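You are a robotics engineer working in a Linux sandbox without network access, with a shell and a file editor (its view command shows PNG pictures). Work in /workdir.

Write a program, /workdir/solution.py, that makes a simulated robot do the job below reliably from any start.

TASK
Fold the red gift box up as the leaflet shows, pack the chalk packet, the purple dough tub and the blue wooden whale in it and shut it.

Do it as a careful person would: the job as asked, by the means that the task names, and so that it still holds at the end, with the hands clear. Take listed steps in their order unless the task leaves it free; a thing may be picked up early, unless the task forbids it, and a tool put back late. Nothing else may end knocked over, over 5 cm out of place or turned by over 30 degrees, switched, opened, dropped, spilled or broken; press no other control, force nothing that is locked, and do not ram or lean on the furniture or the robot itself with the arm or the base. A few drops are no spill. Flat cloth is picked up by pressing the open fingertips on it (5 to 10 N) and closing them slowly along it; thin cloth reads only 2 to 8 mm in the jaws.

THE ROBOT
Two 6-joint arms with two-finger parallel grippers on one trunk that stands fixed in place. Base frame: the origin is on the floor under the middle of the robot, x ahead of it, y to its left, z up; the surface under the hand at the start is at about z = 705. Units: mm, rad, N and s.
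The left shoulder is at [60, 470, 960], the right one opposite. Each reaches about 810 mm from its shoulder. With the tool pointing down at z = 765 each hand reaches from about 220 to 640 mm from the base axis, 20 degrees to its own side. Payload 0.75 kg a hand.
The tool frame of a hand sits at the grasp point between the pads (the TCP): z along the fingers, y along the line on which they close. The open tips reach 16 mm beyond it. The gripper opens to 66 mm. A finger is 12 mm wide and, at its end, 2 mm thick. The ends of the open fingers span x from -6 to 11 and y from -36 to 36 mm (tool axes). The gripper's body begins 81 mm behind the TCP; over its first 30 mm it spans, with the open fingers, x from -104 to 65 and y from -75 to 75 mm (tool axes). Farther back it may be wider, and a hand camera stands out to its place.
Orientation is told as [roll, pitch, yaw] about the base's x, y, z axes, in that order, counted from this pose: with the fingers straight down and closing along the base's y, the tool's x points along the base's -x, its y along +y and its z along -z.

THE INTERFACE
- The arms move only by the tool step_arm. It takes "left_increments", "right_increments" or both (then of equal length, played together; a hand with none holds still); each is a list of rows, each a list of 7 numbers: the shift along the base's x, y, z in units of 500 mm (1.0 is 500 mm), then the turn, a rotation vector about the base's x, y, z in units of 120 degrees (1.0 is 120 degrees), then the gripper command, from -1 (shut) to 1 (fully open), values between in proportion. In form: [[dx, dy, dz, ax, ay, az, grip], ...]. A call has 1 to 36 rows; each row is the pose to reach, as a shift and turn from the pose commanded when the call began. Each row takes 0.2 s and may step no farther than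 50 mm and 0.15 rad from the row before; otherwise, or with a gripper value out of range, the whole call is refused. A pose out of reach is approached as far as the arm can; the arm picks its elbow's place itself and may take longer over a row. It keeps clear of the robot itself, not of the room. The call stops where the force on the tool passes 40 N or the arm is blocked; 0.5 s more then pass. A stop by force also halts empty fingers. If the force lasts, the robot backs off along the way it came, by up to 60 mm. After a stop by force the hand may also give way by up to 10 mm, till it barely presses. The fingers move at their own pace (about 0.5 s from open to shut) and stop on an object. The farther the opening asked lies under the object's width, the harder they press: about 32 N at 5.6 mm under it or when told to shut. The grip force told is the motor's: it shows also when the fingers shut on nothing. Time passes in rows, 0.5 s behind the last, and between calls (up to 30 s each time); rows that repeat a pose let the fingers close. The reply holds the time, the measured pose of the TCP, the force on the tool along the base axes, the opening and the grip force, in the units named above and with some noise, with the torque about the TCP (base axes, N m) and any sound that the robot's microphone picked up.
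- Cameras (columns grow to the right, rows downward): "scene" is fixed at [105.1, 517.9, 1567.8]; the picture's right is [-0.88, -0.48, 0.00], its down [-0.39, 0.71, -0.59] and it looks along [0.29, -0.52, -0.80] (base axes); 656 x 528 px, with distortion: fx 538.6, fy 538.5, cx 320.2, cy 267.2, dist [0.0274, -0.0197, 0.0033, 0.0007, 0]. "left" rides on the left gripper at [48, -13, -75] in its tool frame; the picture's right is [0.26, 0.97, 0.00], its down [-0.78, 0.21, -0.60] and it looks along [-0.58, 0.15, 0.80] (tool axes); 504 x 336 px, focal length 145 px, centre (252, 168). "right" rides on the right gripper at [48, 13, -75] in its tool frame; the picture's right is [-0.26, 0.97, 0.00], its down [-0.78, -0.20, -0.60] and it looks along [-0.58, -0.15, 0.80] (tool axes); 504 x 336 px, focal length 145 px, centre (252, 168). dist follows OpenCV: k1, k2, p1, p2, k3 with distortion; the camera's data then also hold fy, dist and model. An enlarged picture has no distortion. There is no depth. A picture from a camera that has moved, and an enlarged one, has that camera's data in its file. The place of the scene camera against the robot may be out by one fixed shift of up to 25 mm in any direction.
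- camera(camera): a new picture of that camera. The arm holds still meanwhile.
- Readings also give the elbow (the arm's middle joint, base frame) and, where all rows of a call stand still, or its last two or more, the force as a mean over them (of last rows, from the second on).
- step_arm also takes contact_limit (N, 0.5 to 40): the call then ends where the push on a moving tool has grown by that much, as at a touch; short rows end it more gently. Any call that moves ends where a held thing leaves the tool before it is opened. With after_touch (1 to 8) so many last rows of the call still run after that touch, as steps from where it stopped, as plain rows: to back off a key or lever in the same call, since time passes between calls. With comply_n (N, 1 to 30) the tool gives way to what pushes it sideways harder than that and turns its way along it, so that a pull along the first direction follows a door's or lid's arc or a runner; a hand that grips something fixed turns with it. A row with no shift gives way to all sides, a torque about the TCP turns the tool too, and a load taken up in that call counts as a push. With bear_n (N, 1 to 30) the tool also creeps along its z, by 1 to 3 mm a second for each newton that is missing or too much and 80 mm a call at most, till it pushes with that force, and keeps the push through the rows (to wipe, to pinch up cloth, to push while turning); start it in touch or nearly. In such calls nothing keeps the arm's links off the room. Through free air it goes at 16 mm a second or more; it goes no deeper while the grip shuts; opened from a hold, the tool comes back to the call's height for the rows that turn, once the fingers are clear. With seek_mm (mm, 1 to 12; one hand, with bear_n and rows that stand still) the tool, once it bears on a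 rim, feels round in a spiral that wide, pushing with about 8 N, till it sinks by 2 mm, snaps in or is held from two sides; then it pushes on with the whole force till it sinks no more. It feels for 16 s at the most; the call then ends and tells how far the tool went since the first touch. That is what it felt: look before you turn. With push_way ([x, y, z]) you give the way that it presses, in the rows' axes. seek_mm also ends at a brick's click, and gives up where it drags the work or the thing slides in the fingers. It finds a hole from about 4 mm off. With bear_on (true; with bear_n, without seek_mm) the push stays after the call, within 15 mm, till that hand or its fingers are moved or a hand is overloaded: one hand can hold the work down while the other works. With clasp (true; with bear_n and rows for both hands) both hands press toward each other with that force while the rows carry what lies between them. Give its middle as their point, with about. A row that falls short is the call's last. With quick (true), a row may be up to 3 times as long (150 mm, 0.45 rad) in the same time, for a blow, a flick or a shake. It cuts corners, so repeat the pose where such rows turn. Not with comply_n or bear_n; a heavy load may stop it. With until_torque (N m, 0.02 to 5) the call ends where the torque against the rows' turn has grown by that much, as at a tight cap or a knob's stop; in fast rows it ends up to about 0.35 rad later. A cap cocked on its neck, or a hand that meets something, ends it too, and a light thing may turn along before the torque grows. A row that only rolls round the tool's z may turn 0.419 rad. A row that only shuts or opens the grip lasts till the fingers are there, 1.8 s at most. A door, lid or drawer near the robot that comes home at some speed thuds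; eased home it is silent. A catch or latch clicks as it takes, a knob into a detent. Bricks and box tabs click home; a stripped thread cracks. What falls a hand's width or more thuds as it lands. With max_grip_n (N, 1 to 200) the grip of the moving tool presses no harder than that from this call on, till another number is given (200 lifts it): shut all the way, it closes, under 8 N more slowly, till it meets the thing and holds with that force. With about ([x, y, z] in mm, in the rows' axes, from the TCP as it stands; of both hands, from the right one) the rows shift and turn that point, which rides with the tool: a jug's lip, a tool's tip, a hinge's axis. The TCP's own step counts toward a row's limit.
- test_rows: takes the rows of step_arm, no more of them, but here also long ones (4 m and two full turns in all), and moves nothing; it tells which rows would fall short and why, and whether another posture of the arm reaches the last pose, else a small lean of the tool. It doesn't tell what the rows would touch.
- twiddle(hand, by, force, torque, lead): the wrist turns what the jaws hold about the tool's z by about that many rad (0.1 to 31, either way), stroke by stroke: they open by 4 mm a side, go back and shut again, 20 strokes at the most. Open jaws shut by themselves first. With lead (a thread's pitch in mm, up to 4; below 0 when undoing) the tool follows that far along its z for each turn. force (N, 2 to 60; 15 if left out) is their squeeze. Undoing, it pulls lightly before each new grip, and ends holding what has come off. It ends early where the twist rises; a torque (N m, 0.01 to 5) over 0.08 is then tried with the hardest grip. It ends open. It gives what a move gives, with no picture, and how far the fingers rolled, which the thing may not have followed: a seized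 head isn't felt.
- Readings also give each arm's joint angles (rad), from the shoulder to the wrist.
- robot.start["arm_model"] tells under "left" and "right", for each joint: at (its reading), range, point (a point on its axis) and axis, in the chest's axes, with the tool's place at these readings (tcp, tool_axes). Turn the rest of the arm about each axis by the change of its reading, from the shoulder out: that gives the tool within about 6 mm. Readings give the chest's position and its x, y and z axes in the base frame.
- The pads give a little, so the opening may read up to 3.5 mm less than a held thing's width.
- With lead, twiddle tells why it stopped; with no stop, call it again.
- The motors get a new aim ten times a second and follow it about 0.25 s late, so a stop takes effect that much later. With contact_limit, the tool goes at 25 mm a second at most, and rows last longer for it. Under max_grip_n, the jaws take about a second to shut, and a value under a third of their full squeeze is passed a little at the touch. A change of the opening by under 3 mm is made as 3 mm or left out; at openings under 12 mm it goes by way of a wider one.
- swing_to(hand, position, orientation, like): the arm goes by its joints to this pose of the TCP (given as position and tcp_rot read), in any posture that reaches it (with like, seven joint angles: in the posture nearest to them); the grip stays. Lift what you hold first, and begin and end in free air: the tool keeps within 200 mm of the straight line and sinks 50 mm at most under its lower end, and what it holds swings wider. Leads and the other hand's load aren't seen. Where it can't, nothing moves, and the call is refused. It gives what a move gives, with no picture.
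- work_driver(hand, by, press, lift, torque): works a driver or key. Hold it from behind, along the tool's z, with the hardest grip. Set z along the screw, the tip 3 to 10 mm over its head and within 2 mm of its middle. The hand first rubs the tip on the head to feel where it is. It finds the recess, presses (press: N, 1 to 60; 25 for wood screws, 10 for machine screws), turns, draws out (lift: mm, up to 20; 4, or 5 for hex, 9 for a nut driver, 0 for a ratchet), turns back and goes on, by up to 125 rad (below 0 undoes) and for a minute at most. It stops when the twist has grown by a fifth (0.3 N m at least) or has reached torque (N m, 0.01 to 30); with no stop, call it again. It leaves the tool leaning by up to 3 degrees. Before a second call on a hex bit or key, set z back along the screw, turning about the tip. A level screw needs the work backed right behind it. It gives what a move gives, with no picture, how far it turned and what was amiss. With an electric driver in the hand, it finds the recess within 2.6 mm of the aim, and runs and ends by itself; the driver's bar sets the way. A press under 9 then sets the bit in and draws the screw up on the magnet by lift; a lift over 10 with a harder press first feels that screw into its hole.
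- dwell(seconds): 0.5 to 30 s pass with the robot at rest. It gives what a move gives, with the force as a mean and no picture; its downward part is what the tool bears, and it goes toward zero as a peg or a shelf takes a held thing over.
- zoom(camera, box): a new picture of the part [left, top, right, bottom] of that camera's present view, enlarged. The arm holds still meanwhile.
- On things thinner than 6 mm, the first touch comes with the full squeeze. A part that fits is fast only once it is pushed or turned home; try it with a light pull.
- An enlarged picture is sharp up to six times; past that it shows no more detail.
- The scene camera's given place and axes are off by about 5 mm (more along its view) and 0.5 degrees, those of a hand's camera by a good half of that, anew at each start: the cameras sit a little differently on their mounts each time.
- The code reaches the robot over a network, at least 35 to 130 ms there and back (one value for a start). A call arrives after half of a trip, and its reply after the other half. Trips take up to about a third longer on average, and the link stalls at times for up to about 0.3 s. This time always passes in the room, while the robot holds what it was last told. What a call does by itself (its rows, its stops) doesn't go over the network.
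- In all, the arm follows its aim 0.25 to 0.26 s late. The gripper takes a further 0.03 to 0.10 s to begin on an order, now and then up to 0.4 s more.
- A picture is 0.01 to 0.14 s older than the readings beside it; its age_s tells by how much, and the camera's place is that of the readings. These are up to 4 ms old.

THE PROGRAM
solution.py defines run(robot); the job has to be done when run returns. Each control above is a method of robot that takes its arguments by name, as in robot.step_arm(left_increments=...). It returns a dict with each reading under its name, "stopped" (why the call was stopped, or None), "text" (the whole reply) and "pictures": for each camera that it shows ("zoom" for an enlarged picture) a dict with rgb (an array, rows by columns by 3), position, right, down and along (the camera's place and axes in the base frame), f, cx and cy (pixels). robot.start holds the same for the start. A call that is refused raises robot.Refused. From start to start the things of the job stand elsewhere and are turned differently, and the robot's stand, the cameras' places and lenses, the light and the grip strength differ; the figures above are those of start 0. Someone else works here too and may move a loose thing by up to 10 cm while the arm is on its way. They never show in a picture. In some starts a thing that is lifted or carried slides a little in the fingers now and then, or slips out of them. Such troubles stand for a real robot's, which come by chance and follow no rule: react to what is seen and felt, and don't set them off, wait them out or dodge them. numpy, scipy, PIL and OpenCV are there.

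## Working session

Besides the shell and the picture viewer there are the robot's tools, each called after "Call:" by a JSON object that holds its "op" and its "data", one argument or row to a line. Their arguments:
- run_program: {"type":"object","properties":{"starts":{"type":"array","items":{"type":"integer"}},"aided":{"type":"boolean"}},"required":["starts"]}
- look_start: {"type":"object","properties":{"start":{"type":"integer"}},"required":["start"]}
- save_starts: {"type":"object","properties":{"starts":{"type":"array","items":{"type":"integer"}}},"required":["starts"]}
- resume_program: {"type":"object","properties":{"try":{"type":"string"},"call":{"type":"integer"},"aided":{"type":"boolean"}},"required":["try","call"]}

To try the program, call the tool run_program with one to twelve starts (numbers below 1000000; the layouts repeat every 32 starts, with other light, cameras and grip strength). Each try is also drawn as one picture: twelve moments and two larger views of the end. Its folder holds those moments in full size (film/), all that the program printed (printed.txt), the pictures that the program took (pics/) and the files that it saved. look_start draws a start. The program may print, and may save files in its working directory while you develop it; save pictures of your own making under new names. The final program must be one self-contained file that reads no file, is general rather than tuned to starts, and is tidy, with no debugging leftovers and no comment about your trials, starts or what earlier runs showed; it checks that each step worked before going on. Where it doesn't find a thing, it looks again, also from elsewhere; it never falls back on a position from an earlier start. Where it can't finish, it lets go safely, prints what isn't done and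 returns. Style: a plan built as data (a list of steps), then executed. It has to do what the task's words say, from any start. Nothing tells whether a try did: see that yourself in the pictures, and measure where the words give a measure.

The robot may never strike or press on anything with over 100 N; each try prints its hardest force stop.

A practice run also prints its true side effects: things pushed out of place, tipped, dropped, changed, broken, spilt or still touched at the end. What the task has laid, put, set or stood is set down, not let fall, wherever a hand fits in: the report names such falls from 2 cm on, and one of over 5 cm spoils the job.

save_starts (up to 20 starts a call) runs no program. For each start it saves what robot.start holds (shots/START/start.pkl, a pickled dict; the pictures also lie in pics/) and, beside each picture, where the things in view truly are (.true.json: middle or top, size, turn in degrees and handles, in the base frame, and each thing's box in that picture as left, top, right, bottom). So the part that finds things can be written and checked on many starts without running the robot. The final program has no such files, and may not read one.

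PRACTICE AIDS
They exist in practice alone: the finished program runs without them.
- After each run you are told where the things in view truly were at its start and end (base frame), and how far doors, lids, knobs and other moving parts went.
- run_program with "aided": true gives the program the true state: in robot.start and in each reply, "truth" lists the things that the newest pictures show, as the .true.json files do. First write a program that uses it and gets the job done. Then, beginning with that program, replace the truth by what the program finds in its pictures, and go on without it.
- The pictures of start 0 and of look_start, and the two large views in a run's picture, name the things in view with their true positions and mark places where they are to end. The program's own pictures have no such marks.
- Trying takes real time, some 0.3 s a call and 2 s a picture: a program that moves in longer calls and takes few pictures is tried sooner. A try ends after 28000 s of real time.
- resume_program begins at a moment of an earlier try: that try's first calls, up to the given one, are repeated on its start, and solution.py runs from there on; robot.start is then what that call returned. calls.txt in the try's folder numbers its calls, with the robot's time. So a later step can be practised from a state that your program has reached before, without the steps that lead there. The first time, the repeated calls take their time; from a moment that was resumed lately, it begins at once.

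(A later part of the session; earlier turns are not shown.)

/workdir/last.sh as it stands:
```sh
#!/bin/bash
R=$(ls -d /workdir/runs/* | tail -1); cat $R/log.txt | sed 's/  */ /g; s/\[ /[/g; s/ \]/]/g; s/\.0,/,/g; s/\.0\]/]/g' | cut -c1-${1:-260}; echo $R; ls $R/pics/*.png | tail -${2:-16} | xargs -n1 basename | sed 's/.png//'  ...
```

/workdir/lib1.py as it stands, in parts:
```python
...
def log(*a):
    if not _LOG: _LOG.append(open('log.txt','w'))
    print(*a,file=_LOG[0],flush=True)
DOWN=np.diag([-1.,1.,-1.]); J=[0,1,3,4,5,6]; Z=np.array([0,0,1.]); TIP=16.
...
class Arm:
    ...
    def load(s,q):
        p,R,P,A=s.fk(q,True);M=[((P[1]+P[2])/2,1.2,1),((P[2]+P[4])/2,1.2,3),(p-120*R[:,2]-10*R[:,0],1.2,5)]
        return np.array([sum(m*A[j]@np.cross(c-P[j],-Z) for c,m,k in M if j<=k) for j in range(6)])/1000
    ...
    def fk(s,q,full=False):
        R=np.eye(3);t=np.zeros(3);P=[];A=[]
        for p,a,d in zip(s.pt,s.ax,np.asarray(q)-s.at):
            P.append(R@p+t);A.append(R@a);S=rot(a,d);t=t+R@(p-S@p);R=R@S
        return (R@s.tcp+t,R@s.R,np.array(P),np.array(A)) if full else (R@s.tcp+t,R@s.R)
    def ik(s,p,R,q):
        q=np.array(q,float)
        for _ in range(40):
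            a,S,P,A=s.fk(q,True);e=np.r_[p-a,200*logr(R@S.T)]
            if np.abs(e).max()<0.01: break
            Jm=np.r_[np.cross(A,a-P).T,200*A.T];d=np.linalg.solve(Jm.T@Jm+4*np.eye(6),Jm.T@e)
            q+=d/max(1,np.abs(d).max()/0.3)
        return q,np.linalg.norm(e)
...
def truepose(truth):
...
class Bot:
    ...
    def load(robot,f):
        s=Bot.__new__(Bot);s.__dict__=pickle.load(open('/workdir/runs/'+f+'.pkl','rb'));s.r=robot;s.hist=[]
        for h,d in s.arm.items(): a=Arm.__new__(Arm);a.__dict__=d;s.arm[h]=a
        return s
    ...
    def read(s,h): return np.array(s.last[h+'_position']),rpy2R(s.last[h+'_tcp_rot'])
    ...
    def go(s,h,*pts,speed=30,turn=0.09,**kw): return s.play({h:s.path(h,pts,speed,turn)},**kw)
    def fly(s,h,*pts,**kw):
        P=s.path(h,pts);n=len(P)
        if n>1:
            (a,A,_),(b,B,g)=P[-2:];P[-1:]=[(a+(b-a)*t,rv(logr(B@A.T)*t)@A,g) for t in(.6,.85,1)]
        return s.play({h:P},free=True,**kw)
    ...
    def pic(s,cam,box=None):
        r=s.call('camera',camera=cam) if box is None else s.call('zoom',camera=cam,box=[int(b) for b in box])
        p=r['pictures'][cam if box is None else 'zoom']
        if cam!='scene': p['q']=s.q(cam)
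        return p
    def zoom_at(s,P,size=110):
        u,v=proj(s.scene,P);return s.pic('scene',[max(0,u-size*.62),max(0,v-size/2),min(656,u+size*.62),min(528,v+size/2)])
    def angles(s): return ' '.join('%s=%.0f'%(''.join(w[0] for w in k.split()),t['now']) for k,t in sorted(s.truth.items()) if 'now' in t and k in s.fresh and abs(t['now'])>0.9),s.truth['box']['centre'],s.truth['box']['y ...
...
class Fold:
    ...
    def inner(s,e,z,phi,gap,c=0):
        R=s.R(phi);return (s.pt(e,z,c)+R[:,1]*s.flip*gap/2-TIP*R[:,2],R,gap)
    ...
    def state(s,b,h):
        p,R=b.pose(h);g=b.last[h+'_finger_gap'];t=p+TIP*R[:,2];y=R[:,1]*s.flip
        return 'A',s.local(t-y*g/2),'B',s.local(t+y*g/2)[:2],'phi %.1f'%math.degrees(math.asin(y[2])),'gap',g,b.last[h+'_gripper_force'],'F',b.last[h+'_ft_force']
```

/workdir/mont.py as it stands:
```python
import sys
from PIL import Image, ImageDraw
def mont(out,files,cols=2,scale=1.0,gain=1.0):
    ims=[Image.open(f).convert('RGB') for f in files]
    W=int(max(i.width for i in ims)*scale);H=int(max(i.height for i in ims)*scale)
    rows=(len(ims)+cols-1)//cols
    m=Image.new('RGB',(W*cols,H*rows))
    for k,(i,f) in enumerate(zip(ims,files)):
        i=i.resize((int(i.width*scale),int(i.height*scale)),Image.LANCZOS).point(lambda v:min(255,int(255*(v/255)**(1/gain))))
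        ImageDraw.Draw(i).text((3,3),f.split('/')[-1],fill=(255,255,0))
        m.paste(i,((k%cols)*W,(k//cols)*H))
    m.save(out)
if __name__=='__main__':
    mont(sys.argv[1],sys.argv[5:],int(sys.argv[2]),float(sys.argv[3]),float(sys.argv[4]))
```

```bash
cd /workdir && ls runs; for d in runs/001* runs/002* runs/003* runs/004*; do echo $d; ls $d/pics | grep png | tr '\n' ' '; echo; done; ls runs/012_start21 runs/012_start21/film
```

```text
003_start2
004_start0
004_start1
005_start7
006_start14
007_start1
008_start1
009_start1
010_start1
011_start18
012_start21
runs/001*

runs/002*

runs/003_start2
000_left.png 000_right.png 000_scene.png 002_scene.png 003_zoom.png 004_zoom.png 005_zoom.png 006_zoom.png 007_zoom.png 008_zoom.png 009_zoom.png 010_zoom.png 
runs/004_start0
000_left.png 000_right.png 000_scene.png 003_left.png 005_left.png 008_left.png 010_left.png 012_left.png 015_left.png 017_left.png 019_left.png 021_left.png 024_left.png 026_left.png 029_left.png 031_left.png 033_left.png 036_left.png 038_left.png 040_left.png 043_left.png 045_left.png 047_left.png 
runs/004_start1
000_left.png 000_right.png 000_scene.png 003_left.png 006_left.png 008_left.png 010_left.png 012_left.png 015_left.png 017_left.png 019_left.png 021_left.png 024_left.png 026_left.png 028_left.png 031_left.png 033_left.png 035_left.png 038_left.png 040_left.png 042_left.png 044_left.png 047_left.png 
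runs/012_start21:
calls.txt
film
film.png
log.txt
pics
printed.txt
solution.py
st

runs/012_start21/film:
00_0s.png
01_3s.png
02_11s.png
03_27s.png
04_33s.png
05_40s.png
06_46s.png
07_55s.png
08_61s.png
09_73s.png
10_81s.png
11_85s.png
ls: cannot access 'runs/001*/pics': No such file or directory
ls: cannot access 'runs/002*/pics': No such file or directory
```

```bash
cd /workdir && python3 mont.py v/a.png 3 0.8 1.3 runs/003_start2/pics/00[3-8]_zoom.png; ls runs/011_start18/pics
```

```text
000_left.json
000_left.png
000_right.json
000_right.png
000_scene.json
000_scene.png
066_scene.json
066_scene.png
```

View /workdir/v/a.png

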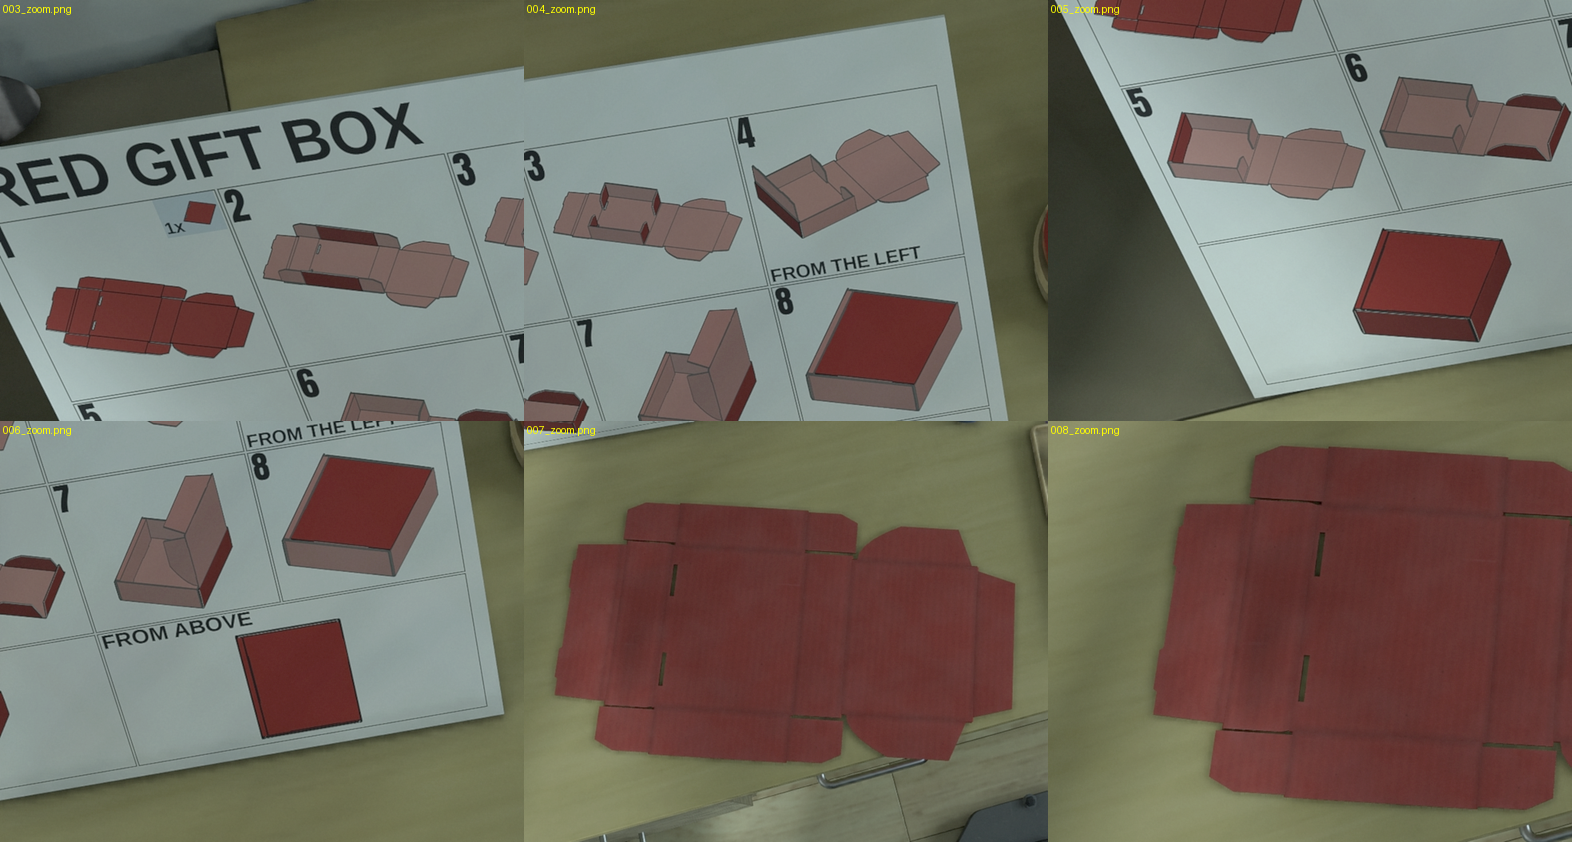

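```bash
cd /workdir && tail -5 runs/012_start21/calls.txt | cut -c1-200; ls runs/012_start21/st | sort -n | tr '\n' ' '; ./last.sh 230 | tail -14
```

```text
43 76.4 s step_arm
44 77.5 s step_arm
45 81.1 s step_arm
46 82.2 s step_arm
47 84.6 s step_arm
5.pkl 7.pkl 9.pkl 11.pkl 13.pkl 15.pkl 17.pkl 18.pkl 19.pkl 20.pkl 21.pkl 22.pkl 23.pkl 24.pkl 25.pkl 26.pkl 27.pkl 28.pkl 30.pkl 31.pkl 32.pkl 33.pkl 34.pkl 35.pkl 36.pkl 37.pkl 38.pkl 39.pkl 40.pkl 41.pkl 42.pkl 43.pkl 44.pkl 45.pkl 46.pkl 47.pkl close 36 A [-9.5 7.9 0.1] B [43. 5.8] phi -2.3 gap 52.6 1.6 F [-2.3, -0.5, 3.9] [-0.01, -0.09, 0] rs=17 [469, 389, 706] 176.0 0
lift 37 A [-9.8 11.1 2.1] B [25. 39.3] phi 39.1 gap 44.8 6.2 F [-0.7, 0.6, 12.6] [0, -0.37, -0.07] rs=59 [471, 389, 706] 176.0 0
open 38 A [-8.7 10.3 1.8] B [37.7 47.4] phi 38.7 gap 59.4 0.0 F [6.1, -2.3, 8.4] [-0.11, -0.23, 0.01] rs=27 [470, 389, 706] 176.0 0
back 39 A [-3.9 7.7 0.1] B [55.9 5.3] phi -2.3 gap 59.9 0.1 F [1.8, -0.2, 1.3] [0.02, -0.08, 0.01] rs=27 [469, 390, 706] 176.0 0
close 40 A [-13.9 8. -0.] B [34.8 6.4] phi -1.9 gap 48.7 5.2 F [-4.8, 1, 9.1] [-0.01, -0.11, -0.1] rs=27 [473, 389, 706] 176.0 0
lift 41 A [-14.9 10.7 1.9] B [16.8 36.] phi 38.7 gap 40.6 4.1 F [1.8, 0.7, 12.1] [-0.06, -0.39, 0] rs=69 [475, 389, 706] 176.0 0
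open 42 A [-6.8 10.6 0.5] B [39.1 47.8] phi 39.1 gap 59.1 0.1 F [5.3, -1.7, 5.5] [-0.06, -0.13, 0.03] rs=33 [467, 391, 706] 176.0 0
back 43 A [-2.3 7.8 -0.8] B [57.2 5.6] phi -2.2 gap 59.6 0.1 F [0.4, 1, 0.5] [0.03, -0.04, 0.05] rs=33 [467, 391, 706] 176.0 0
close 44 A [-21.8 8.8 0.3] B [26.6 7.] phi -2.1 gap 48.4 0.1 F [-1.6, 0.2, 0.4] [0.01, -0.02, -0.01] rs=32 [479, 390, 706] 176.0 0
lift 45 A [-21.6 10.7 1.7] B [5.3 31.9] phi 38.3 gap 34.2 4.4 F [4, -1.7, 12.4] [0.05, -0.49, -0.07] rs=81 [481, 389, 706] 175.0 0
open 46 A [-4.9 10.6 -0.5] B [41.4 48.7] phi 39.5 gap 59.9 0.2 F [4.8, -0.4, 4] [-0.04, -0.08, 0.03] rs=39 [466, 394, 706] 176.0 0
back 47 A [-1. 7.5 -1.7] B [58.8 5.3] phi -2.1 gap 59.9 0.2 F [0.9, 0.9, 0.8] [-0.01, -0.05, 0.08] rs=39 [466, 393, 706] 176.0 0
/workdir/runs/012_start21
000_left 000_right 000_scene 003_left 004_scene 006_left 008_left 011_left 013_left 016_left 018_left 021_left 035_left 
```

```bash
cd /workdir && cat > e7.py <<'E'
def gapfor(th,phi,eA,L=51.5,zA=3.):
    t,p=math.radians(th),math.radians(phi);d=np.array([math.cos(t),math.sin(t)]);n=np.array([math.sin(t),-math.cos(t)]);y=np.array([math.cos(p),math.sin(p)])
    H=np.array([0,1.5])+1.5*n;A=np.array([eA,zA])
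    return (H+L*d-A)@y if th<90+phi else (H-A)@n/(y@n)
def run(robot):
    b=Bot.load(robot,'012_start21/st/47'); h='left';dz=4.8
    def frame():
        T,R=truepose(b.truth);return Fold(T+R@[91.5,0,dz],R[:,0],1)
    def st(tag): log(tag,b.calls,*f.state(b,h),b.last[h+'_wrist_torque'],*b.angles())
    f=frame();st('start')
    b.fly(h,f.inner(-8,60,-2,66));b.pic(h);f=frame()
    eA=-21
    b.fly(h,f.inner(eA,45,-2,66));b.fly(h,f.inner(eA,6,-2,66));st('above')
    B=dict(bear_n=14,push_way=[0,0,-1])
    b.go(h,*[f.inner(eA,1,-2,66)]*3,**B);st('bear')
    def to(seq,**kw):
        b.go(h,*[f.inner(eA,1,p,max(0,gapfor(t,p,eA)-2)) for t,p in seq],turn=.05,**kw);st(str(seq[-1]))
    to([(39,-2),(39,-2)],max_grip_n=10,**B)
    to([(50,6),(60,12),(70,18)],**B)
    to([(80,22),(90,26),(100,30)],**B)
    to([(110,34),(120,38),(130,42)],**B);b.zoom_at(f.O,150)
    to([(140,45),(150,47),(160,47)],**B);b.pic(h);b.zoom_at(f.O,150)
    b.go(h,f.inner(eA,1,45,66),f.inner(eA,1,45,66),**B);st('open')
    b.go(h,f.inner(eA,1,20,66),**B);st('back')
    b.fly(h,f.inner(eA,70,20,66));b.pic(h);st('out')
E
cat lib1.py e7.py > solution.py
```

```text
(no output)
```

Call:
{"op": "resume_program", "data": {
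  "try": "012_start21",
  "call": 47,
  "aided": true
}}

```text
start 21: the program ran to its end; ended at 104 s after 17 calls; force stops 2, the hardest at 55 N; side effects: none; picture: runs/013_start21/film.png
truly, at the start (base frame, mm): red gift box middle [464.0, 389.0, 706.0], turned 176.0 degrees; chalk packet middle [569.0, -102.0, 720.0], turned -81.0 degrees; red gift box inside top [464.0, 388.0, 708.0], turned 176.0 degrees; purple dough tub middle [484.0, -118.0, 725.0], turned -86.0 degrees; blue wooden whale middle [400.0, -109.0, 720.0], turned -94.0 degrees; tray of presents middle [483.0, -108.0, 712.0], turned -86.0 degrees; red gift box lid middle [451.0, 191.0, 706.0], turned to 0.0 degrees (shut 90.0, open 0.0); red gift box right lid wing middle [344.0, 195.0, 706.0], turned to 0.0 degrees (shut 90.0, open 0.0); red gift box back wall middle [457.0, 287.0, 706.0], turned to -0.0 degrees (shut 90.0, open 0.0); red gift box lid flap middle [444.0, 98.0, 706.0], turned to 0.0 degrees (shut 90.0, open 0.0); red gift box right back ear middle [341.0, 296.0, 706.0], turned to 0.0 degrees (shut 90.0, open 0.0); red gift box left lid wing middle [557.0, 180.0, 706.0], turned to 0.0 degrees (shut 90.0, open 0.0); red gift box left back ear middle [574.0, 280.0, 706.0], turned to 0.0 degrees (shut 90.0, open 0.0); red gift box right side middle [348.0, 397.0, 706.0], turned to 0.0 degrees (shut 90.0, open 0.0); middle birch drawer middle [481.0, -178.0, 591.0], slid to 0.0 (shut 0.0, open 304.0); blue cylinder block middle [708.0, -93.0, 724.0], turned -73.0 degrees
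truly, at the end (base frame, mm): red gift box middle [471.0, 392.0, 706.0], turned 176.0 degrees; chalk packet middle [569.0, -102.0, 720.0], turned -81.0 degrees; red gift box inside top [471.0, 391.0, 708.0], turned 176.0 degrees; purple dough tub middle [484.0, -118.0, 725.0], turned -86.0 degrees; blue wooden whale middle [400.0, -109.0, 720.0], turned -94.0 degrees; red gift box right side middle [372.0, 398.0, 731.0], turned to 72.4 degrees (shut 90.0, open 0.0); red gift box right front ear middle [378.0, 501.0, 731.0], turned to -0.9 degrees (shut 90.0, open 0.0); red gift box right back ear middle [365.0, 297.0, 731.0], turned to -0.9 degrees (shut 90.0, open 0.0); red gift box front wall middle [477.0, 494.0, 707.0], turned to 0.4 degrees (shut 90.0, open 0.0); red gift box back wall middle [464.0, 290.0, 707.0], turned to 0.1 degrees (shut 90.0, open 0.0); red gift box wall top middle [479.0, 523.0, 707.0], turned to -0.0 degrees (shut 90.0, open 0.0); red gift box inner wall middle [481.0, 552.0, 707.0], turned to -0.0 degrees (shut 90.0, open 0.0); red gift box right lid wing middle [352.0, 197.0, 707.0], turned to 0.0 degrees (shut 90.0, open 0.0); red gift box left side middle [588.0, 385.0, 707.0], turned to 0.2 degrees (shut 90.0, open 0.0); red gift box lid middle [458.0, 193.0, 707.0], turned to -0.1 degrees (shut 90.0, open 0.0); red gift box left front ear middle [594.0, 487.0, 707.0], turned to 0.3 degrees (shut 90.0, open 0.0)
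truly, parts that move: red gift box lid turns from 90 (shut) to 0 (open) degrees: 0 at the start, -0.1 to 0 on the way, -0.1 at the end; red gift box right lid wing turns from 90 (shut) to 0 (open) degrees: 0 at the start, 0 to 0 on the way, 0 at the end; red gift box back wall turns from 90 (shut) to 0 (open) degrees: -0 at the start, -0 to 0.1 on the way, 0.1 at the end; red gift box lid flap turns from 90 (shut) to 0 (open) degrees: 0 at the start, 0 to 0 on the way, 0 at the end; red gift box right back ear turns from 90 (shut) to 0 (open) degrees: 0 at the start, -3.3 to 0 on the way, -0.9 at the end; red gift box left lid wing turns from 90 (shut) to 0 (open) degrees: 0 at the start, 0 to 0 on the way, 0 at the end; red gift box left back ear turns from 90 (shut) to 0 (open) degrees: 0 at the start, 0 to 0.2 on the way, 0.2 at the end; red gift box right side turns from 90 (shut) to 0 (open) degrees: 0 at the start, -0.1 to 137.7 on the way, 72.4 at the end
```

```bash
cd /workdir && ./last.sh 230
```

```text
start 47 A [0.3 2.7 1.7] B [60.2 0.5] phi -2.1 gap 59.9 0.2 F [0.9, 0.9, 0.8] [-0.01, -0.05, 0.08] rs=39 [466, 393, 706] 176.0 0
above 51 A [-24.9 10.1 -0.3] B [41.1 7.2] phi -2.5 gap 66.1 0.1 F [-1.3, 0.8, 1.1] [-0.02, 0.07, 0.05] rs=39 [466, 393, 706] 176.0 0
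 call 52 step_arm stopped in row 3 (left hand): the force on the tool passed its limit at 55 N (the readings are from after the stop); the commanded pose is now the measured one []
bear 52 A [-23.3 3.3 -0.6] B [42.4 0.3] phi -2.6 gap 65.8 0.0 F [-0.6, 0.4, 2.8] [-0.06, 0.04, 0.01] rs=39 [466, 393, 706] 176.0 0
(39, -2) 53 A [-24.9 3.1 -0.1] B [34.2 0.5] phi -2.5 gap 59.1 1.2 F [-2.3, 0.1, 5.6] [-0.03, -0.2, 0] rs=40 [467, 393, 706] 176.0 0
(70, 18) 54 A [-26.9 4.1 0.7] B [21.4 18.7] phi 16.8 gap 50.4 0.0 F [-5.4, -0.6, 17.2] [-0.04, -0.46, 0.02] rs=71 [467, 393, 706] 176.0 0
(100, 30) 55 A [-28.5 5.1 1.1] B [1.4 21.5] phi 28.7 gap 34.2 0.0 F [-2.1, 1.3, 16] [-0.06, -0.37, 0.03] rs=100 [467, 393, 706] 176.0 0
(130, 42) 56 A [-27. 6.1 1.6] B [-15.8 15.8] phi 40.8 gap 14.8 1.6 F [-0.2, 0.5, 15.7] [0.01, -0.12, 0.01] rs=131 [467, 393, 706] 176.0 0
(160, 47) 58 A [-23.8 7.4 1.7] B [-17.7 14.] phi 47.2 gap 9.0 7.4 F [-5.9, 0.8, 17.5] [0.01, 0.13, 0.02] rbe=-3 rfe=-3 rs=138 [467, 393, 706] 176.0 0
open 61 A [-25.9 5.9 1.2] B [19.8 50.1] phi 44.0 gap 63.6 0.1 F [3, -0.9, 16] [-0.04, -0.18, 0.04] rs=72 [471, 392, 706] 176.0 0
back 62 A [-22.3 4. 0.6] B [38.7 25.6] phi 19.5 gap 64.7 0.0 F [-0.5, 0.6, 10.2] [0, -0.21, -0.02] rs=72 [471, 392, 706] 176.0 0
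out 64 A [-24.2 67.4 -2.2] B [37.9 89.9] phi 19.9 gap 66.1 0.0 F [-0.3, 0.5, -1.4] [-0.05, -0.05, 0.04] rs=72 [471, 392, 706] 176.0 0
/workdir/runs/013_start21
061_left 072_zoom 074_left 075_zoom 080_left 
```

```bash
cd /workdir && python3 mont.py v/a.png 3 1.0 1.4 runs/013_start21/pics/0{61_left,72_zoom,74_left,75_zoom,80_left}.png
```

```text
(no output)
```

View /workdir/v/a.png

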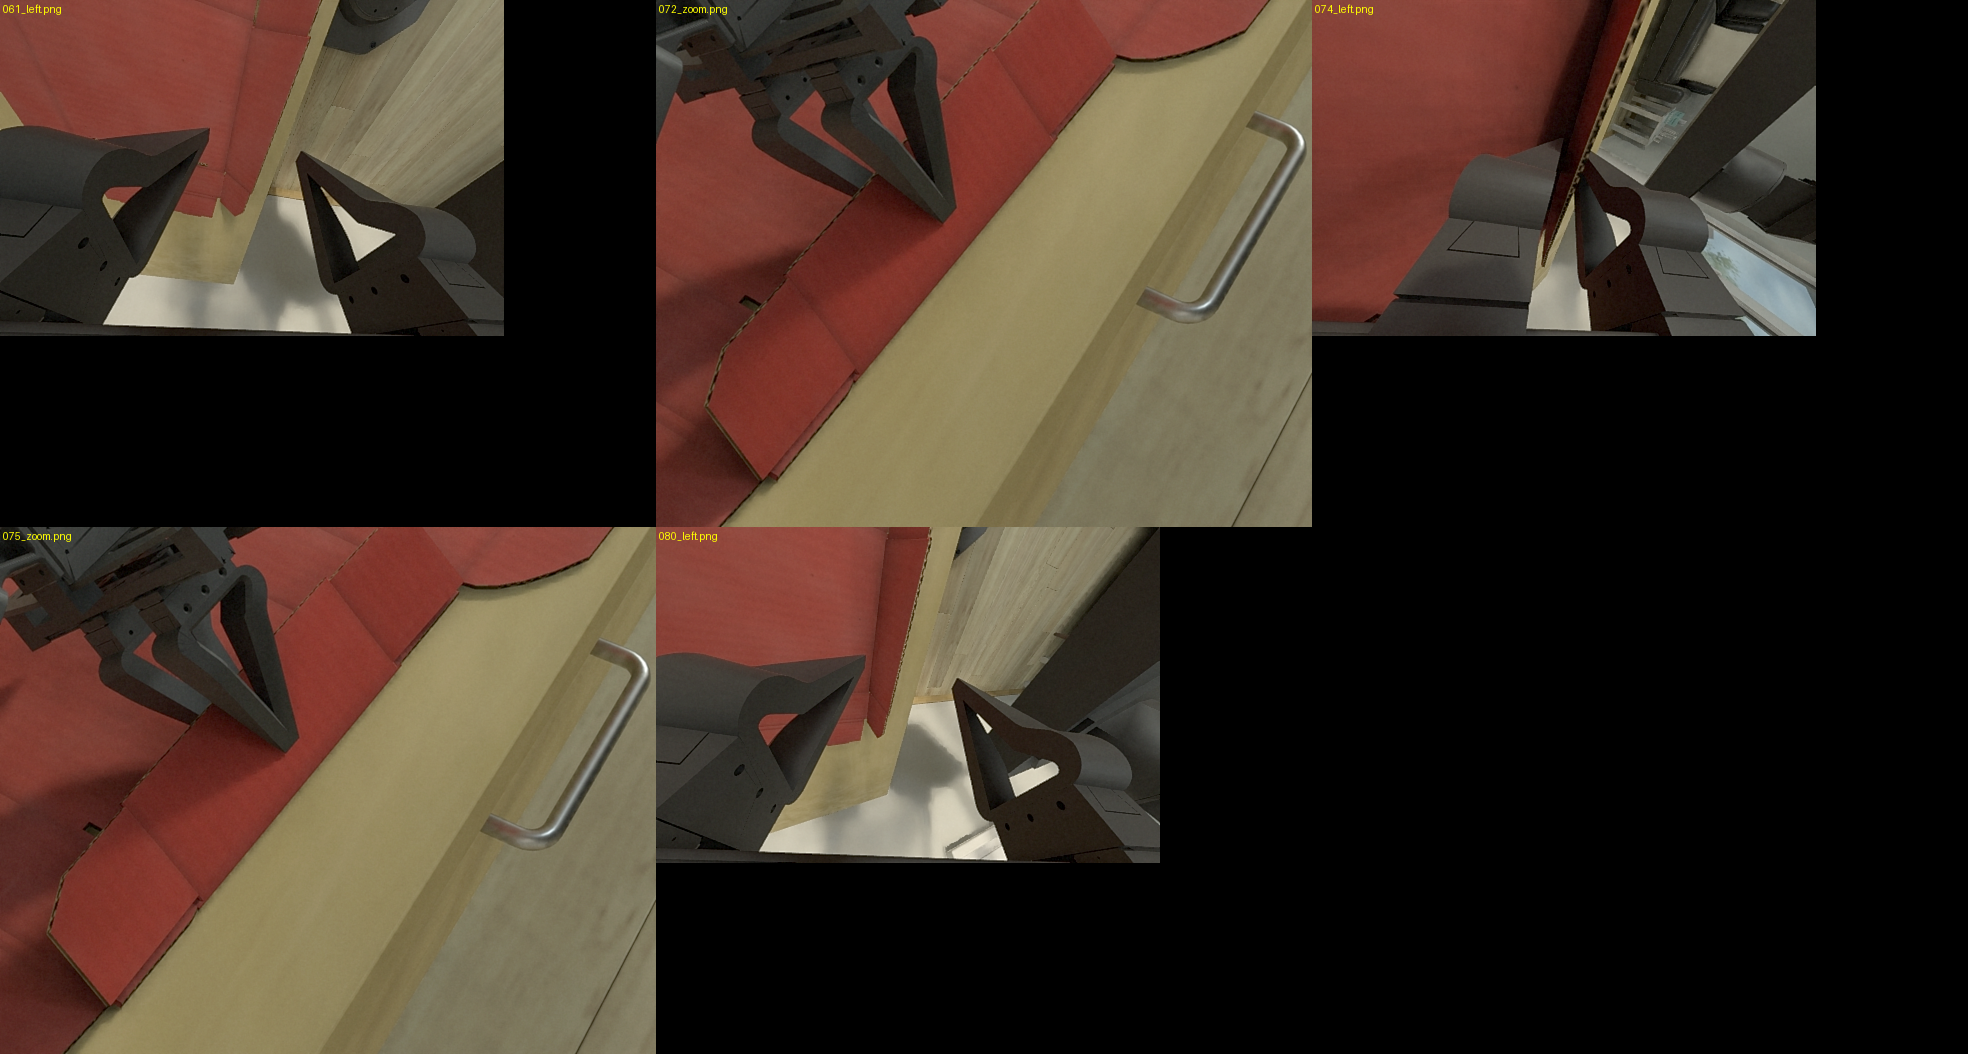

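```bash
cd /workdir && cat > t.py <<'E'
exec(open('lib1.py').read())
st=pickle.load(open('shots/21/start.pkl','rb'))
np.set_printoptions(precision=3)
for h in('left','right'):
    a=Arm(st,h);print(a.range.T);p,R,P,A=a.fk(np.zeros(6),True);print(p,R,P,A,sep='\n')
a=Arm(st,'left')
for x,y in((350,470),(400,300),(450,300),(500,300),(550,300),(400,150),(400,50)):
    q,e=a.ik(np.array([x,y,721.]),DOWN,a.at);print(x,y,np.degrees(q).round(),round(e,1))
E
python3 t.py
```

```text
[[-3.054 -1.815  0.035 -3.054 -1.833 -3.054]
 [ 3.054  1.222  3.107  3.054  2.199  3.054]]
[ 119.36   469.988 1759.79 ]
[[ 1.     0.001 -0.001]
 [-0.001  1.     0.   ]
 [ 0.001 -0.     1.   ]]
[[  60.     470.     912.   ]
 [  60.     470.     960.   ]
 [ 119.487  470.001 1259.978]
 [ 119.469  470.015 1460.006]
 [ 119.455  470.051 1560.062]
 [ 119.466  469.957 1664.777]]
[[ 0.  0. -1.]
 [-0.  1.  0.]
 [-0.  1. -0.]
 [ 0.  0. -1.]
 [ 0.  1. -0.]
 [ 0.  0. -1.]]
[[-3.054 -1.815  0.035 -3.054 -1.833 -3.054]
 [ 3.054  1.222  3.107  3.054  2.199  3.054]]
[ 119.477 -469.961 1759.798]
[[ 1.    -0.001 -0.001]
 [ 0.001  1.     0.   ]
 [ 0.001 -0.     1.   ]]
[[  60.    -470.     911.9  ]
 [  60.    -470.     960.   ]
 [ 119.529 -470.012 1260.025]
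 [ 119.529 -470.039 1460.021]
 [ 119.572 -470.018 1560.063]
 [ 119.614 -470.003 1664.783]]
[[ 0.  0.  1.]
 [ 0.  1.  0.]
 [ 0.  1.  0.]
 [ 0.  0.  1.]
 [-0.  1. -0.]
 [-0.  0.  1.]]
350 470 [ -0.  26. 133.  -0.  20.  -0.] 0.0
400 300 [ 27.  34. 113.   0.  33.  26.] 0.0
450 300 [ 24.  39. 102.   0.  39.  23.] 0.0
500 300 [21. 45. 88.  0. 46. 21.] 0.0
550 300 [19. 53. 73.  0. 55. 19.] 0.0
400 150 [43. 45. 90.  0. 45. 43.] 0.0
400 50 [51. 57. 64.  0. 59. 51.] 0.0
```

```bash
cd /workdir && mkdir -p src && cat > src/a_base.py <<'E'
import math
import numpy as np
import cv2
from scipy.ndimage import map_coordinates
from scipy.optimize import least_squares
from scipy.spatial.transform import Rotation

X, Y, Z = np.eye(3)
DOWN = np.diag([-1.0, 1.0, -1.0])   # tool axes with the fingers straight down
TIP = 16.0                          # fingertips beyond the TCP
OPEN = 66.0                         # widest jaw


class Failed(Exception):
    """A step could not be done."""


# ---------------------------------------------------------------- geometry

def unit(v):
    v = np.asarray(v, float)
    return v / np.linalg.norm(v)


def rot(axis, angle):
    x, y, z = axis
    k = np.array([[0, -z, y], [z, 0, -x], [-y, x, 0]])
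    return np.eye(3) + math.sin(angle) * k + (1 - math.cos(angle)) * k @ k


def turn(axis, degrees):
    return rot(axis, math.radians(degrees))


def exp_rot(v):
    angle = np.linalg.norm(v)
    return np.eye(3) if angle < 1e-12 else rot(np.asarray(v) / angle, angle)


def log_rot(r):
    return Rotation.from_matrix(r).as_rotvec()


def sind(a):
    return np.sin(np.radians(a))


def cosd(a):
    return np.cos(np.radians(a))


def heading(v):
    return math.degrees(math.atan2(v[1], v[0]))


def wrap(degrees):
    return (degrees + 180) % 360 - 180


def tool(yaw, lean_to=0.0, lean=0.0):
    """Tool axes: turned by yaw, with the wrist leaning toward the heading lean_to."""
    return turn((-sind(lean_to), cosd(lean_to), 0), lean) @ turn(Z, yaw) @ DOWN


def project(cam, points):
    d = np.asarray(points, float) - cam['position']
    depth = np.maximum(d @ cam['along'], 1.0)
    x, y = d @ cam['right'] / depth, d @ cam['down'] / depth
    if 'dist' in cam:
        k1, k2, p1, p2, k3 = cam['dist']
        r2 = np.minimum(x * x + y * y, 2)
        g = 1 + k1 * r2 + k2 * r2 ** 2 + k3 * r2 ** 3
        x, y = (x * g + 2 * p1 * x * y + p2 * (r2 + 2 * x * x),
                y * g + p1 * (r2 + 2 * y * y) + 2 * p2 * x * y)
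    return np.stack([cam['cx'] + cam['f'] * x, cam['cy'] + cam.get('fy', cam['f']) * y], -1)


E
cat > src/b_arm.py <<'E'
# ---------------------------------------------------------------- the arms

class Arm:
    """Kinematics and friction of one arm. Its angles are: swivel, shoulder, elbow, roll, pitch, roll."""

    # Lag of each joint behind its aim (rad): constant, per load, per side, per side and load.
    FRICTION = np.array([[0, 0, 4, 0], [0, 0, 8, 5], [0, 0, 6, 5], [0, 0, 3, 0], [0, 0, 4, 0], [0, 0, 5, 0]]) / 1000
    FRICTION_SPREAD = np.array([2, 12, 3, 4]) / 1000

    def __init__(self, start, name):
        model = start['arm_model'][name]
        shoulder, elbow, wrist = (np.array(model['point'][j]) for j in (1, 3, 5))
        self.shoulder = shoulder + np.round(start['chest position'], -1)
        self.upper, self.fore = np.linalg.norm(elbow - shoulder), np.linalg.norm(wrist - elbow)
        self.hand = np.linalg.norm(model['tcp'] - wrist)
        self.crank = model['at'][3] - math.acos(unit(elbow - shoulder) @ unit(wrist - elbow))
        self.sense = np.sign(model['axis'][0][2])
        self.limits = np.delete(model['range'], 2, 0) + np.array([0, 1, -1, 0, 0, 0])[:, None] * self.crank
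        self.offsets = np.zeros(6)      # true joint angles less the read ones
        self.mount = np.zeros(6)        # shift and turn of the hand camera on its mount
        self.side = np.zeros(6)         # the way each joint last slid, -1 to 1
        self.friction = self.FRICTION.copy()
        self.lags = []

    def chain(self, q):
        """TCP, tool axes, and a point and the axis of every joint."""
        r, p, points, axes = np.eye(3), self.shoulder, [], []
        for axis, angle, length in zip((Z, Y, Y, Z, Y, Z), q, (0, self.upper, self.fore, 0, self.hand, 0)):
            points.append(p)
            axes.append(r @ axis)
            r = r @ rot(axis, angle)
            p = p + length * r[:, 2]
        return p, r, np.array(points), np.array(axes)

    def forward(self, q):
        return self.chain(q)[:2]

    def inverse(self, p, r, near=None):
        d = p - self.hand * r[:, 2] - self.shoulder
        bend = math.acos(np.clip((d @ d - self.upper ** 2 - self.fore ** 2) / (2 * self.upper * self.fore), -1, 1))
        tilt = math.atan2(math.hypot(d[0], d[1]), d[2]) - math.atan2(self.fore * math.sin(bend),
                                                                     self.upper + self.fore * math.cos(bend))
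        swivel = math.atan2(d[1], d[0])
        m = (rot(Z, swivel) @ rot(Y, tilt + bend)).T @ r
        q = np.array([swivel, tilt, bend, math.atan2(m[1, 2], m[0, 2]), math.acos(np.clip(m[2, 2], -1, 1)),
                      math.atan2(m[2, 1], -m[2, 0])])
        if near is not None:
            q += 2 * np.pi * np.round((near - q) / (2 * np.pi))
        return q

    def margin(self, poses):
        """How far (rad) a path keeps from the joint limits, full stretch and the straight wrist."""
        q, worst = None, 1.0
        for p, r, *_ in poses:
            q = self.inverse(p, r, q)
            read = q - self.offsets
            worst = min(worst, (read - self.limits[:, 0]).min(), (self.limits[:, 1] - read).min(),
                        read[2] - 0.2, 2 * (read[4] - 0.1))
        return worst

    def robot_angles(self, q):
        s = self.sense
        return [float(v) for v in (s * q[0], q[1] - self.crank, 0, q[2] + self.crank, s * q[3], q[4], s * q[5])]

    def friction_terms(self, q, side):
        p, r, points, axes = self.chain(q)
        masses = [((points[1] + points[2]) / 2, 1), ((points[2] + points[4]) / 2, 3),
                  (p - 120 * r[:, 2] - 10 * r[:, 0], 5)]
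        load = 0.0012 * sum(np.sum(axes * np.cross(c - points, -Z), 1) * (np.arange(6) <= last) for c, last in masses)
        return np.stack([np.ones(6), load, side, side * np.abs(load)], 1)

    def lag(self, q, side):
        return np.sum(self.friction_terms(q, side) * self.friction, 1)

    def learn(self, q, side, lag, slid):
        """Refit the friction to the lags seen after free moves, the latest counting most."""
        self.lags = self.lags[-59:] + [(self.friction_terms(q, side), lag, slid)]
        terms, lags, used = (np.array(v) for v in zip(*self.lags))
        weights = used * 0.93 ** np.arange(len(lags))[::-1, None] / 0.0015 ** 2
        for j in range(6):
            f, w = terms[:, j], weights[:, j]
            self.friction[j] = self.FRICTION[j] + np.linalg.solve(
                f.T @ (f * w[:, None]) + np.diag(self.FRICTION_SPREAD ** -2),
                f.T @ (w * (lags[:, j] - f @ self.FRICTION[j])))

    def camera(self, picture, offsets=None, mount=None):
        """The picture with its camera where it truly was."""
        offsets = self.offsets if offsets is None else offsets
        mount = self.mount if mount is None else mount
        p, r = self.forward(picture['angles'])
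        true_p, true_r = self.forward(picture['angles'] + offsets)
        m = true_r @ exp_rot(mount[3:]) @ r.T
        return dict(picture, position=true_p + true_r @ (r.T @ (picture['position'] - p) + mount[:3]),
                    **{k: m @ picture[k] for k in ('right', 'down', 'along')})


class Hand:
    """Moves one hand through poses (TCP, tool axes, jaw gap) given as they truly are."""

    def __init__(self, session, name):
        self.session, self.name = session, name
        self.arm = Arm(session.last, name)
        self.aim = self.read()          # the pose that the robot has been told
        self.goal = (*self.read(), self.gap)

    def reading(self, key):
        return self.session.last[f'{self.name}_{key}']

    @property
    def gap(self):
        return self.reading('finger_gap')

    @property
    def squeeze(self):
        return self.reading('gripper_force')

    def read(self):
        return np.array(self.reading('position')), Rotation.from_euler('xyz', self.reading('tcp_rot')).as_matrix() @ DOWN

    def angles(self):
        near = np.delete(self.reading('joint angles'), 2) * [self.arm.sense, 1, 1, self.arm.sense, 1, self.arm.sense]
        return self.arm.inverse(*self.read(), near)

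    def pose(self):
        return self.arm.forward(self.angles() + self.arm.offsets)

    def picture(self):
        shot = self.session.call('camera', camera=self.name)['pictures'][self.name]
        return dict(shot, angles=self.angles(), gap=self.gap)

    def swing(self, p, r):
        """Go by the joints through free air. This also makes the aim known exactly."""
        q = self.arm.inverse(p, r) - self.arm.offsets
        before = self.angles()
        self.aim = self.arm.forward(q)
        self.session.call('swing_to', hand=self.name, position=self.aim[0].tolist(), like=self.arm.robot_angles(q),
                          orientation=Rotation.from_matrix(self.aim[1] @ DOWN).as_euler('xyz').tolist())
        self.arm.side = np.clip(self.arm.side + (self.angles() - before) / 0.001, -1, 1)
        self.goal = (*self.pose(), self.goal[2])

    def path(self, waypoints, step=30.0, swivel=0.09):
        """Poses along straight lines through the waypoints; None keeps that part of the pose."""
        (p, r, g), poses = self.goal, []
        for waypoint in waypoints:
            p2, r2, g2 = (old if new is None else new for old, new in zip((p, r, g), (*waypoint, None, None)))
            v = log_rot(r2 @ r.T)
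            n = max(1, math.ceil(np.linalg.norm(p2 - p) / step), math.ceil(np.linalg.norm(v) / swivel))
            poses += [(p + (p2 - p) * t, exp_rot(v * t) @ r, g + (g2 - g) * t) for t in np.arange(1, n + 1) / n]
            p, r, g = np.asarray(p2, float), r2, g2
        return poses

    def rows(self, poses):
        """For each pose, joint aims that lead it by the friction's lag, in steps that the robot takes."""
        arm, rows = self.arm, []
        q, side, told = self.angles() + arm.offsets, arm.side, arm.inverse(*self.aim, self.angles())
        for pose in poses:
            new = arm.inverse(*pose[:2], q)
            side = np.clip(side + (new - q) / 0.001, -1, 1)
            aim = new - arm.offsets + arm.lag(new, side)
            (p, r), (p2, r2) = arm.forward(told), arm.forward(aim)
            n = math.ceil(max(1, np.linalg.norm(p2 - p) / 45, np.linalg.norm(log_rot(r2 @ r.T)) / 0.135,
                              np.abs(aim - told).max() / 0.2))
            rows += [dict(goal=pose, angles=told + (aim - told) * k / n, side=side, slid=np.abs(new - q) > 0.004)
                     for k in range(1, n + 1)]
            q, told = new, aim
        return rows

    def play(self, poses, free=False, **options):
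        """Run through the poses. Returns why the robot stopped early, or None."""
        rows = self.rows(poses)
        while rows:
            p0, r0 = self.aim
            increments = []
            for row in rows[:36]:
                p, r = self.arm.forward(row['angles'])
                v = log_rot(r @ r0.T)
                if np.linalg.norm(v) > 2.0:
                    break
                increments.append([*((p - p0) / 500).tolist(), *(v / math.radians(120)).tolist(),
                                   float(np.clip(2 * row['goal'][2] / OPEN - 1, -1, 1))])
            last, rows, before = rows[len(increments) - 1], rows[len(increments):], self.angles()
            stopped = self.session.call('step_arm', **{f'{self.name}_increments': increments}, **options)['stopped']
            if stopped:
                self.arm.side = np.clip(self.arm.side + (self.angles() - before) / 0.001, -1, 1)
                self.goal = (*self.pose(), last['goal'][2])
                self.aim = self.arm.forward(self.angles() + self.arm.lag(self.angles(), self.arm.side)
                                            * ('measured one' not in stopped))
                return stopped
            self.aim, self.goal, self.arm.side = self.arm.forward(last['angles']), last['goal'], last['side']
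            if free:
                self.arm.learn(self.angles(), last['side'], last['angles'] - self.angles(), last['slid'])
        return None

    def move(self, *waypoints, step=30.0, swivel=0.09, **options):
        return self.play(self.path(waypoints, step, swivel), **options)

    def fly(self, *waypoints, within=None):
        """Move through free air, easing in; with a tolerance, trim what error is left."""
        poses = [self.goal] + self.path(waypoints)
        (p, r, _), (p2, r2, g) = poses[-2:]
        v = log_rot(r2 @ r.T)
        stopped = self.play(poses[1:-1] + [(p + (p2 - p) * t, exp_rot(v * t) @ r, g) for t in (0.6, 0.85, 1)], free=True)
        for _ in range(2):
            if stopped or within is None or np.linalg.norm(self.pose()[0] - p2) < within:
                break
            self.aim = self.arm.forward(self.angles() + self.arm.lag(self.angles(), self.arm.side))
            stopped = self.play([self.goal] * 2)
        return stopped

    def touch(self, depth, force=5):
        """Sink slowly by up to depth. True if the hand met something."""
        return self.move((self.goal[0] - depth * Z,), step=0.7, contact_limit=force) is not None


class Session:
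    """The robot with its latest readings."""

    def __init__(self, robot):
        self.robot, self.last = robot, robot.start

    def call(self, name, **arguments):
        reply = getattr(self.robot, name)(**arguments)
        if 'left_position' in reply:
            self.last = reply
        return reply


E
cat > t.py <<'E'
import pickle
exec(open('src/a_base.py').read());exec(open('src/b_arm.py').read())
np.set_printoptions(precision=3,suppress=True)
class R: pass
for s in (0,5,21):
    R.start=pickle.load(open(f'shots/{s}/start.pkl','rb'));S=Session(R)
    for n in('left','right'):
        h=Hand(S,n);print(np.array(h.arm.robot_angles(h.angles()))-h.reading('joint angles'),h.arm.forward(h.angles())[0]-h.read()[0],h.arm.shoulder,h.arm.crank)
print(h.arm.limits.T)
E
python3 t.py; grep -h "call" runs/012_start21/log.txt | head -3
```

```text
[-0.001  0.     0.     0.001 -0.001 -0.001  0.   ] [-0.  0.  0.] [ 60. 470. 960.] 0.19587955971605076
[ 0.    -0.001  0.     0.001 -0.001 -0.001  0.002] [0. 0. 0.] [  60. -470.  960.] 0.19595963450077902
[ 0.001 -0.     0.    -0.    -0.002 -0.     0.001] [-0.  0.  0.] [ 60. 470. 960.] 0.19569478627030257
[ 0.002  0.     0.    -0.001 -0.002  0.002  0.001] [-0. -0. -0.] [  60. -470.  960.] 0.1959556011049739
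[ 0.002 -0.001  0.     0.001 -0.002 -0.001  0.001] [ 0. -0.  0.] [ 60. 470. 960.] 0.19587187292020003
[-0.    -0.002  0.     0.    -0.001 -0.002  0.002] [0. 0. 0.] [  60. -470.  960.] 0.19572232177067173
[[-3.054 -1.619 -0.161 -3.054 -1.833 -3.054]
 [ 3.054  1.417  2.911  3.054  2.199  3.054]]
  call 21 step_arm stopped in row 13 (left hand): the force on the tool changed by as much as was asked; the commanded pose now lies on the row's line, as far along as the tool got []
  call 25 step_arm stopped in row 11 (left hand): the force on the tool changed by as much as was asked; the commanded pose now lies on the row's line, as far along as the tool got []
  call 30 step_arm stopped in row 3 (left hand): the force on the tool passed its limit at 40 N (the readings are from after the stop); the commanded pose is now the measured one []
```

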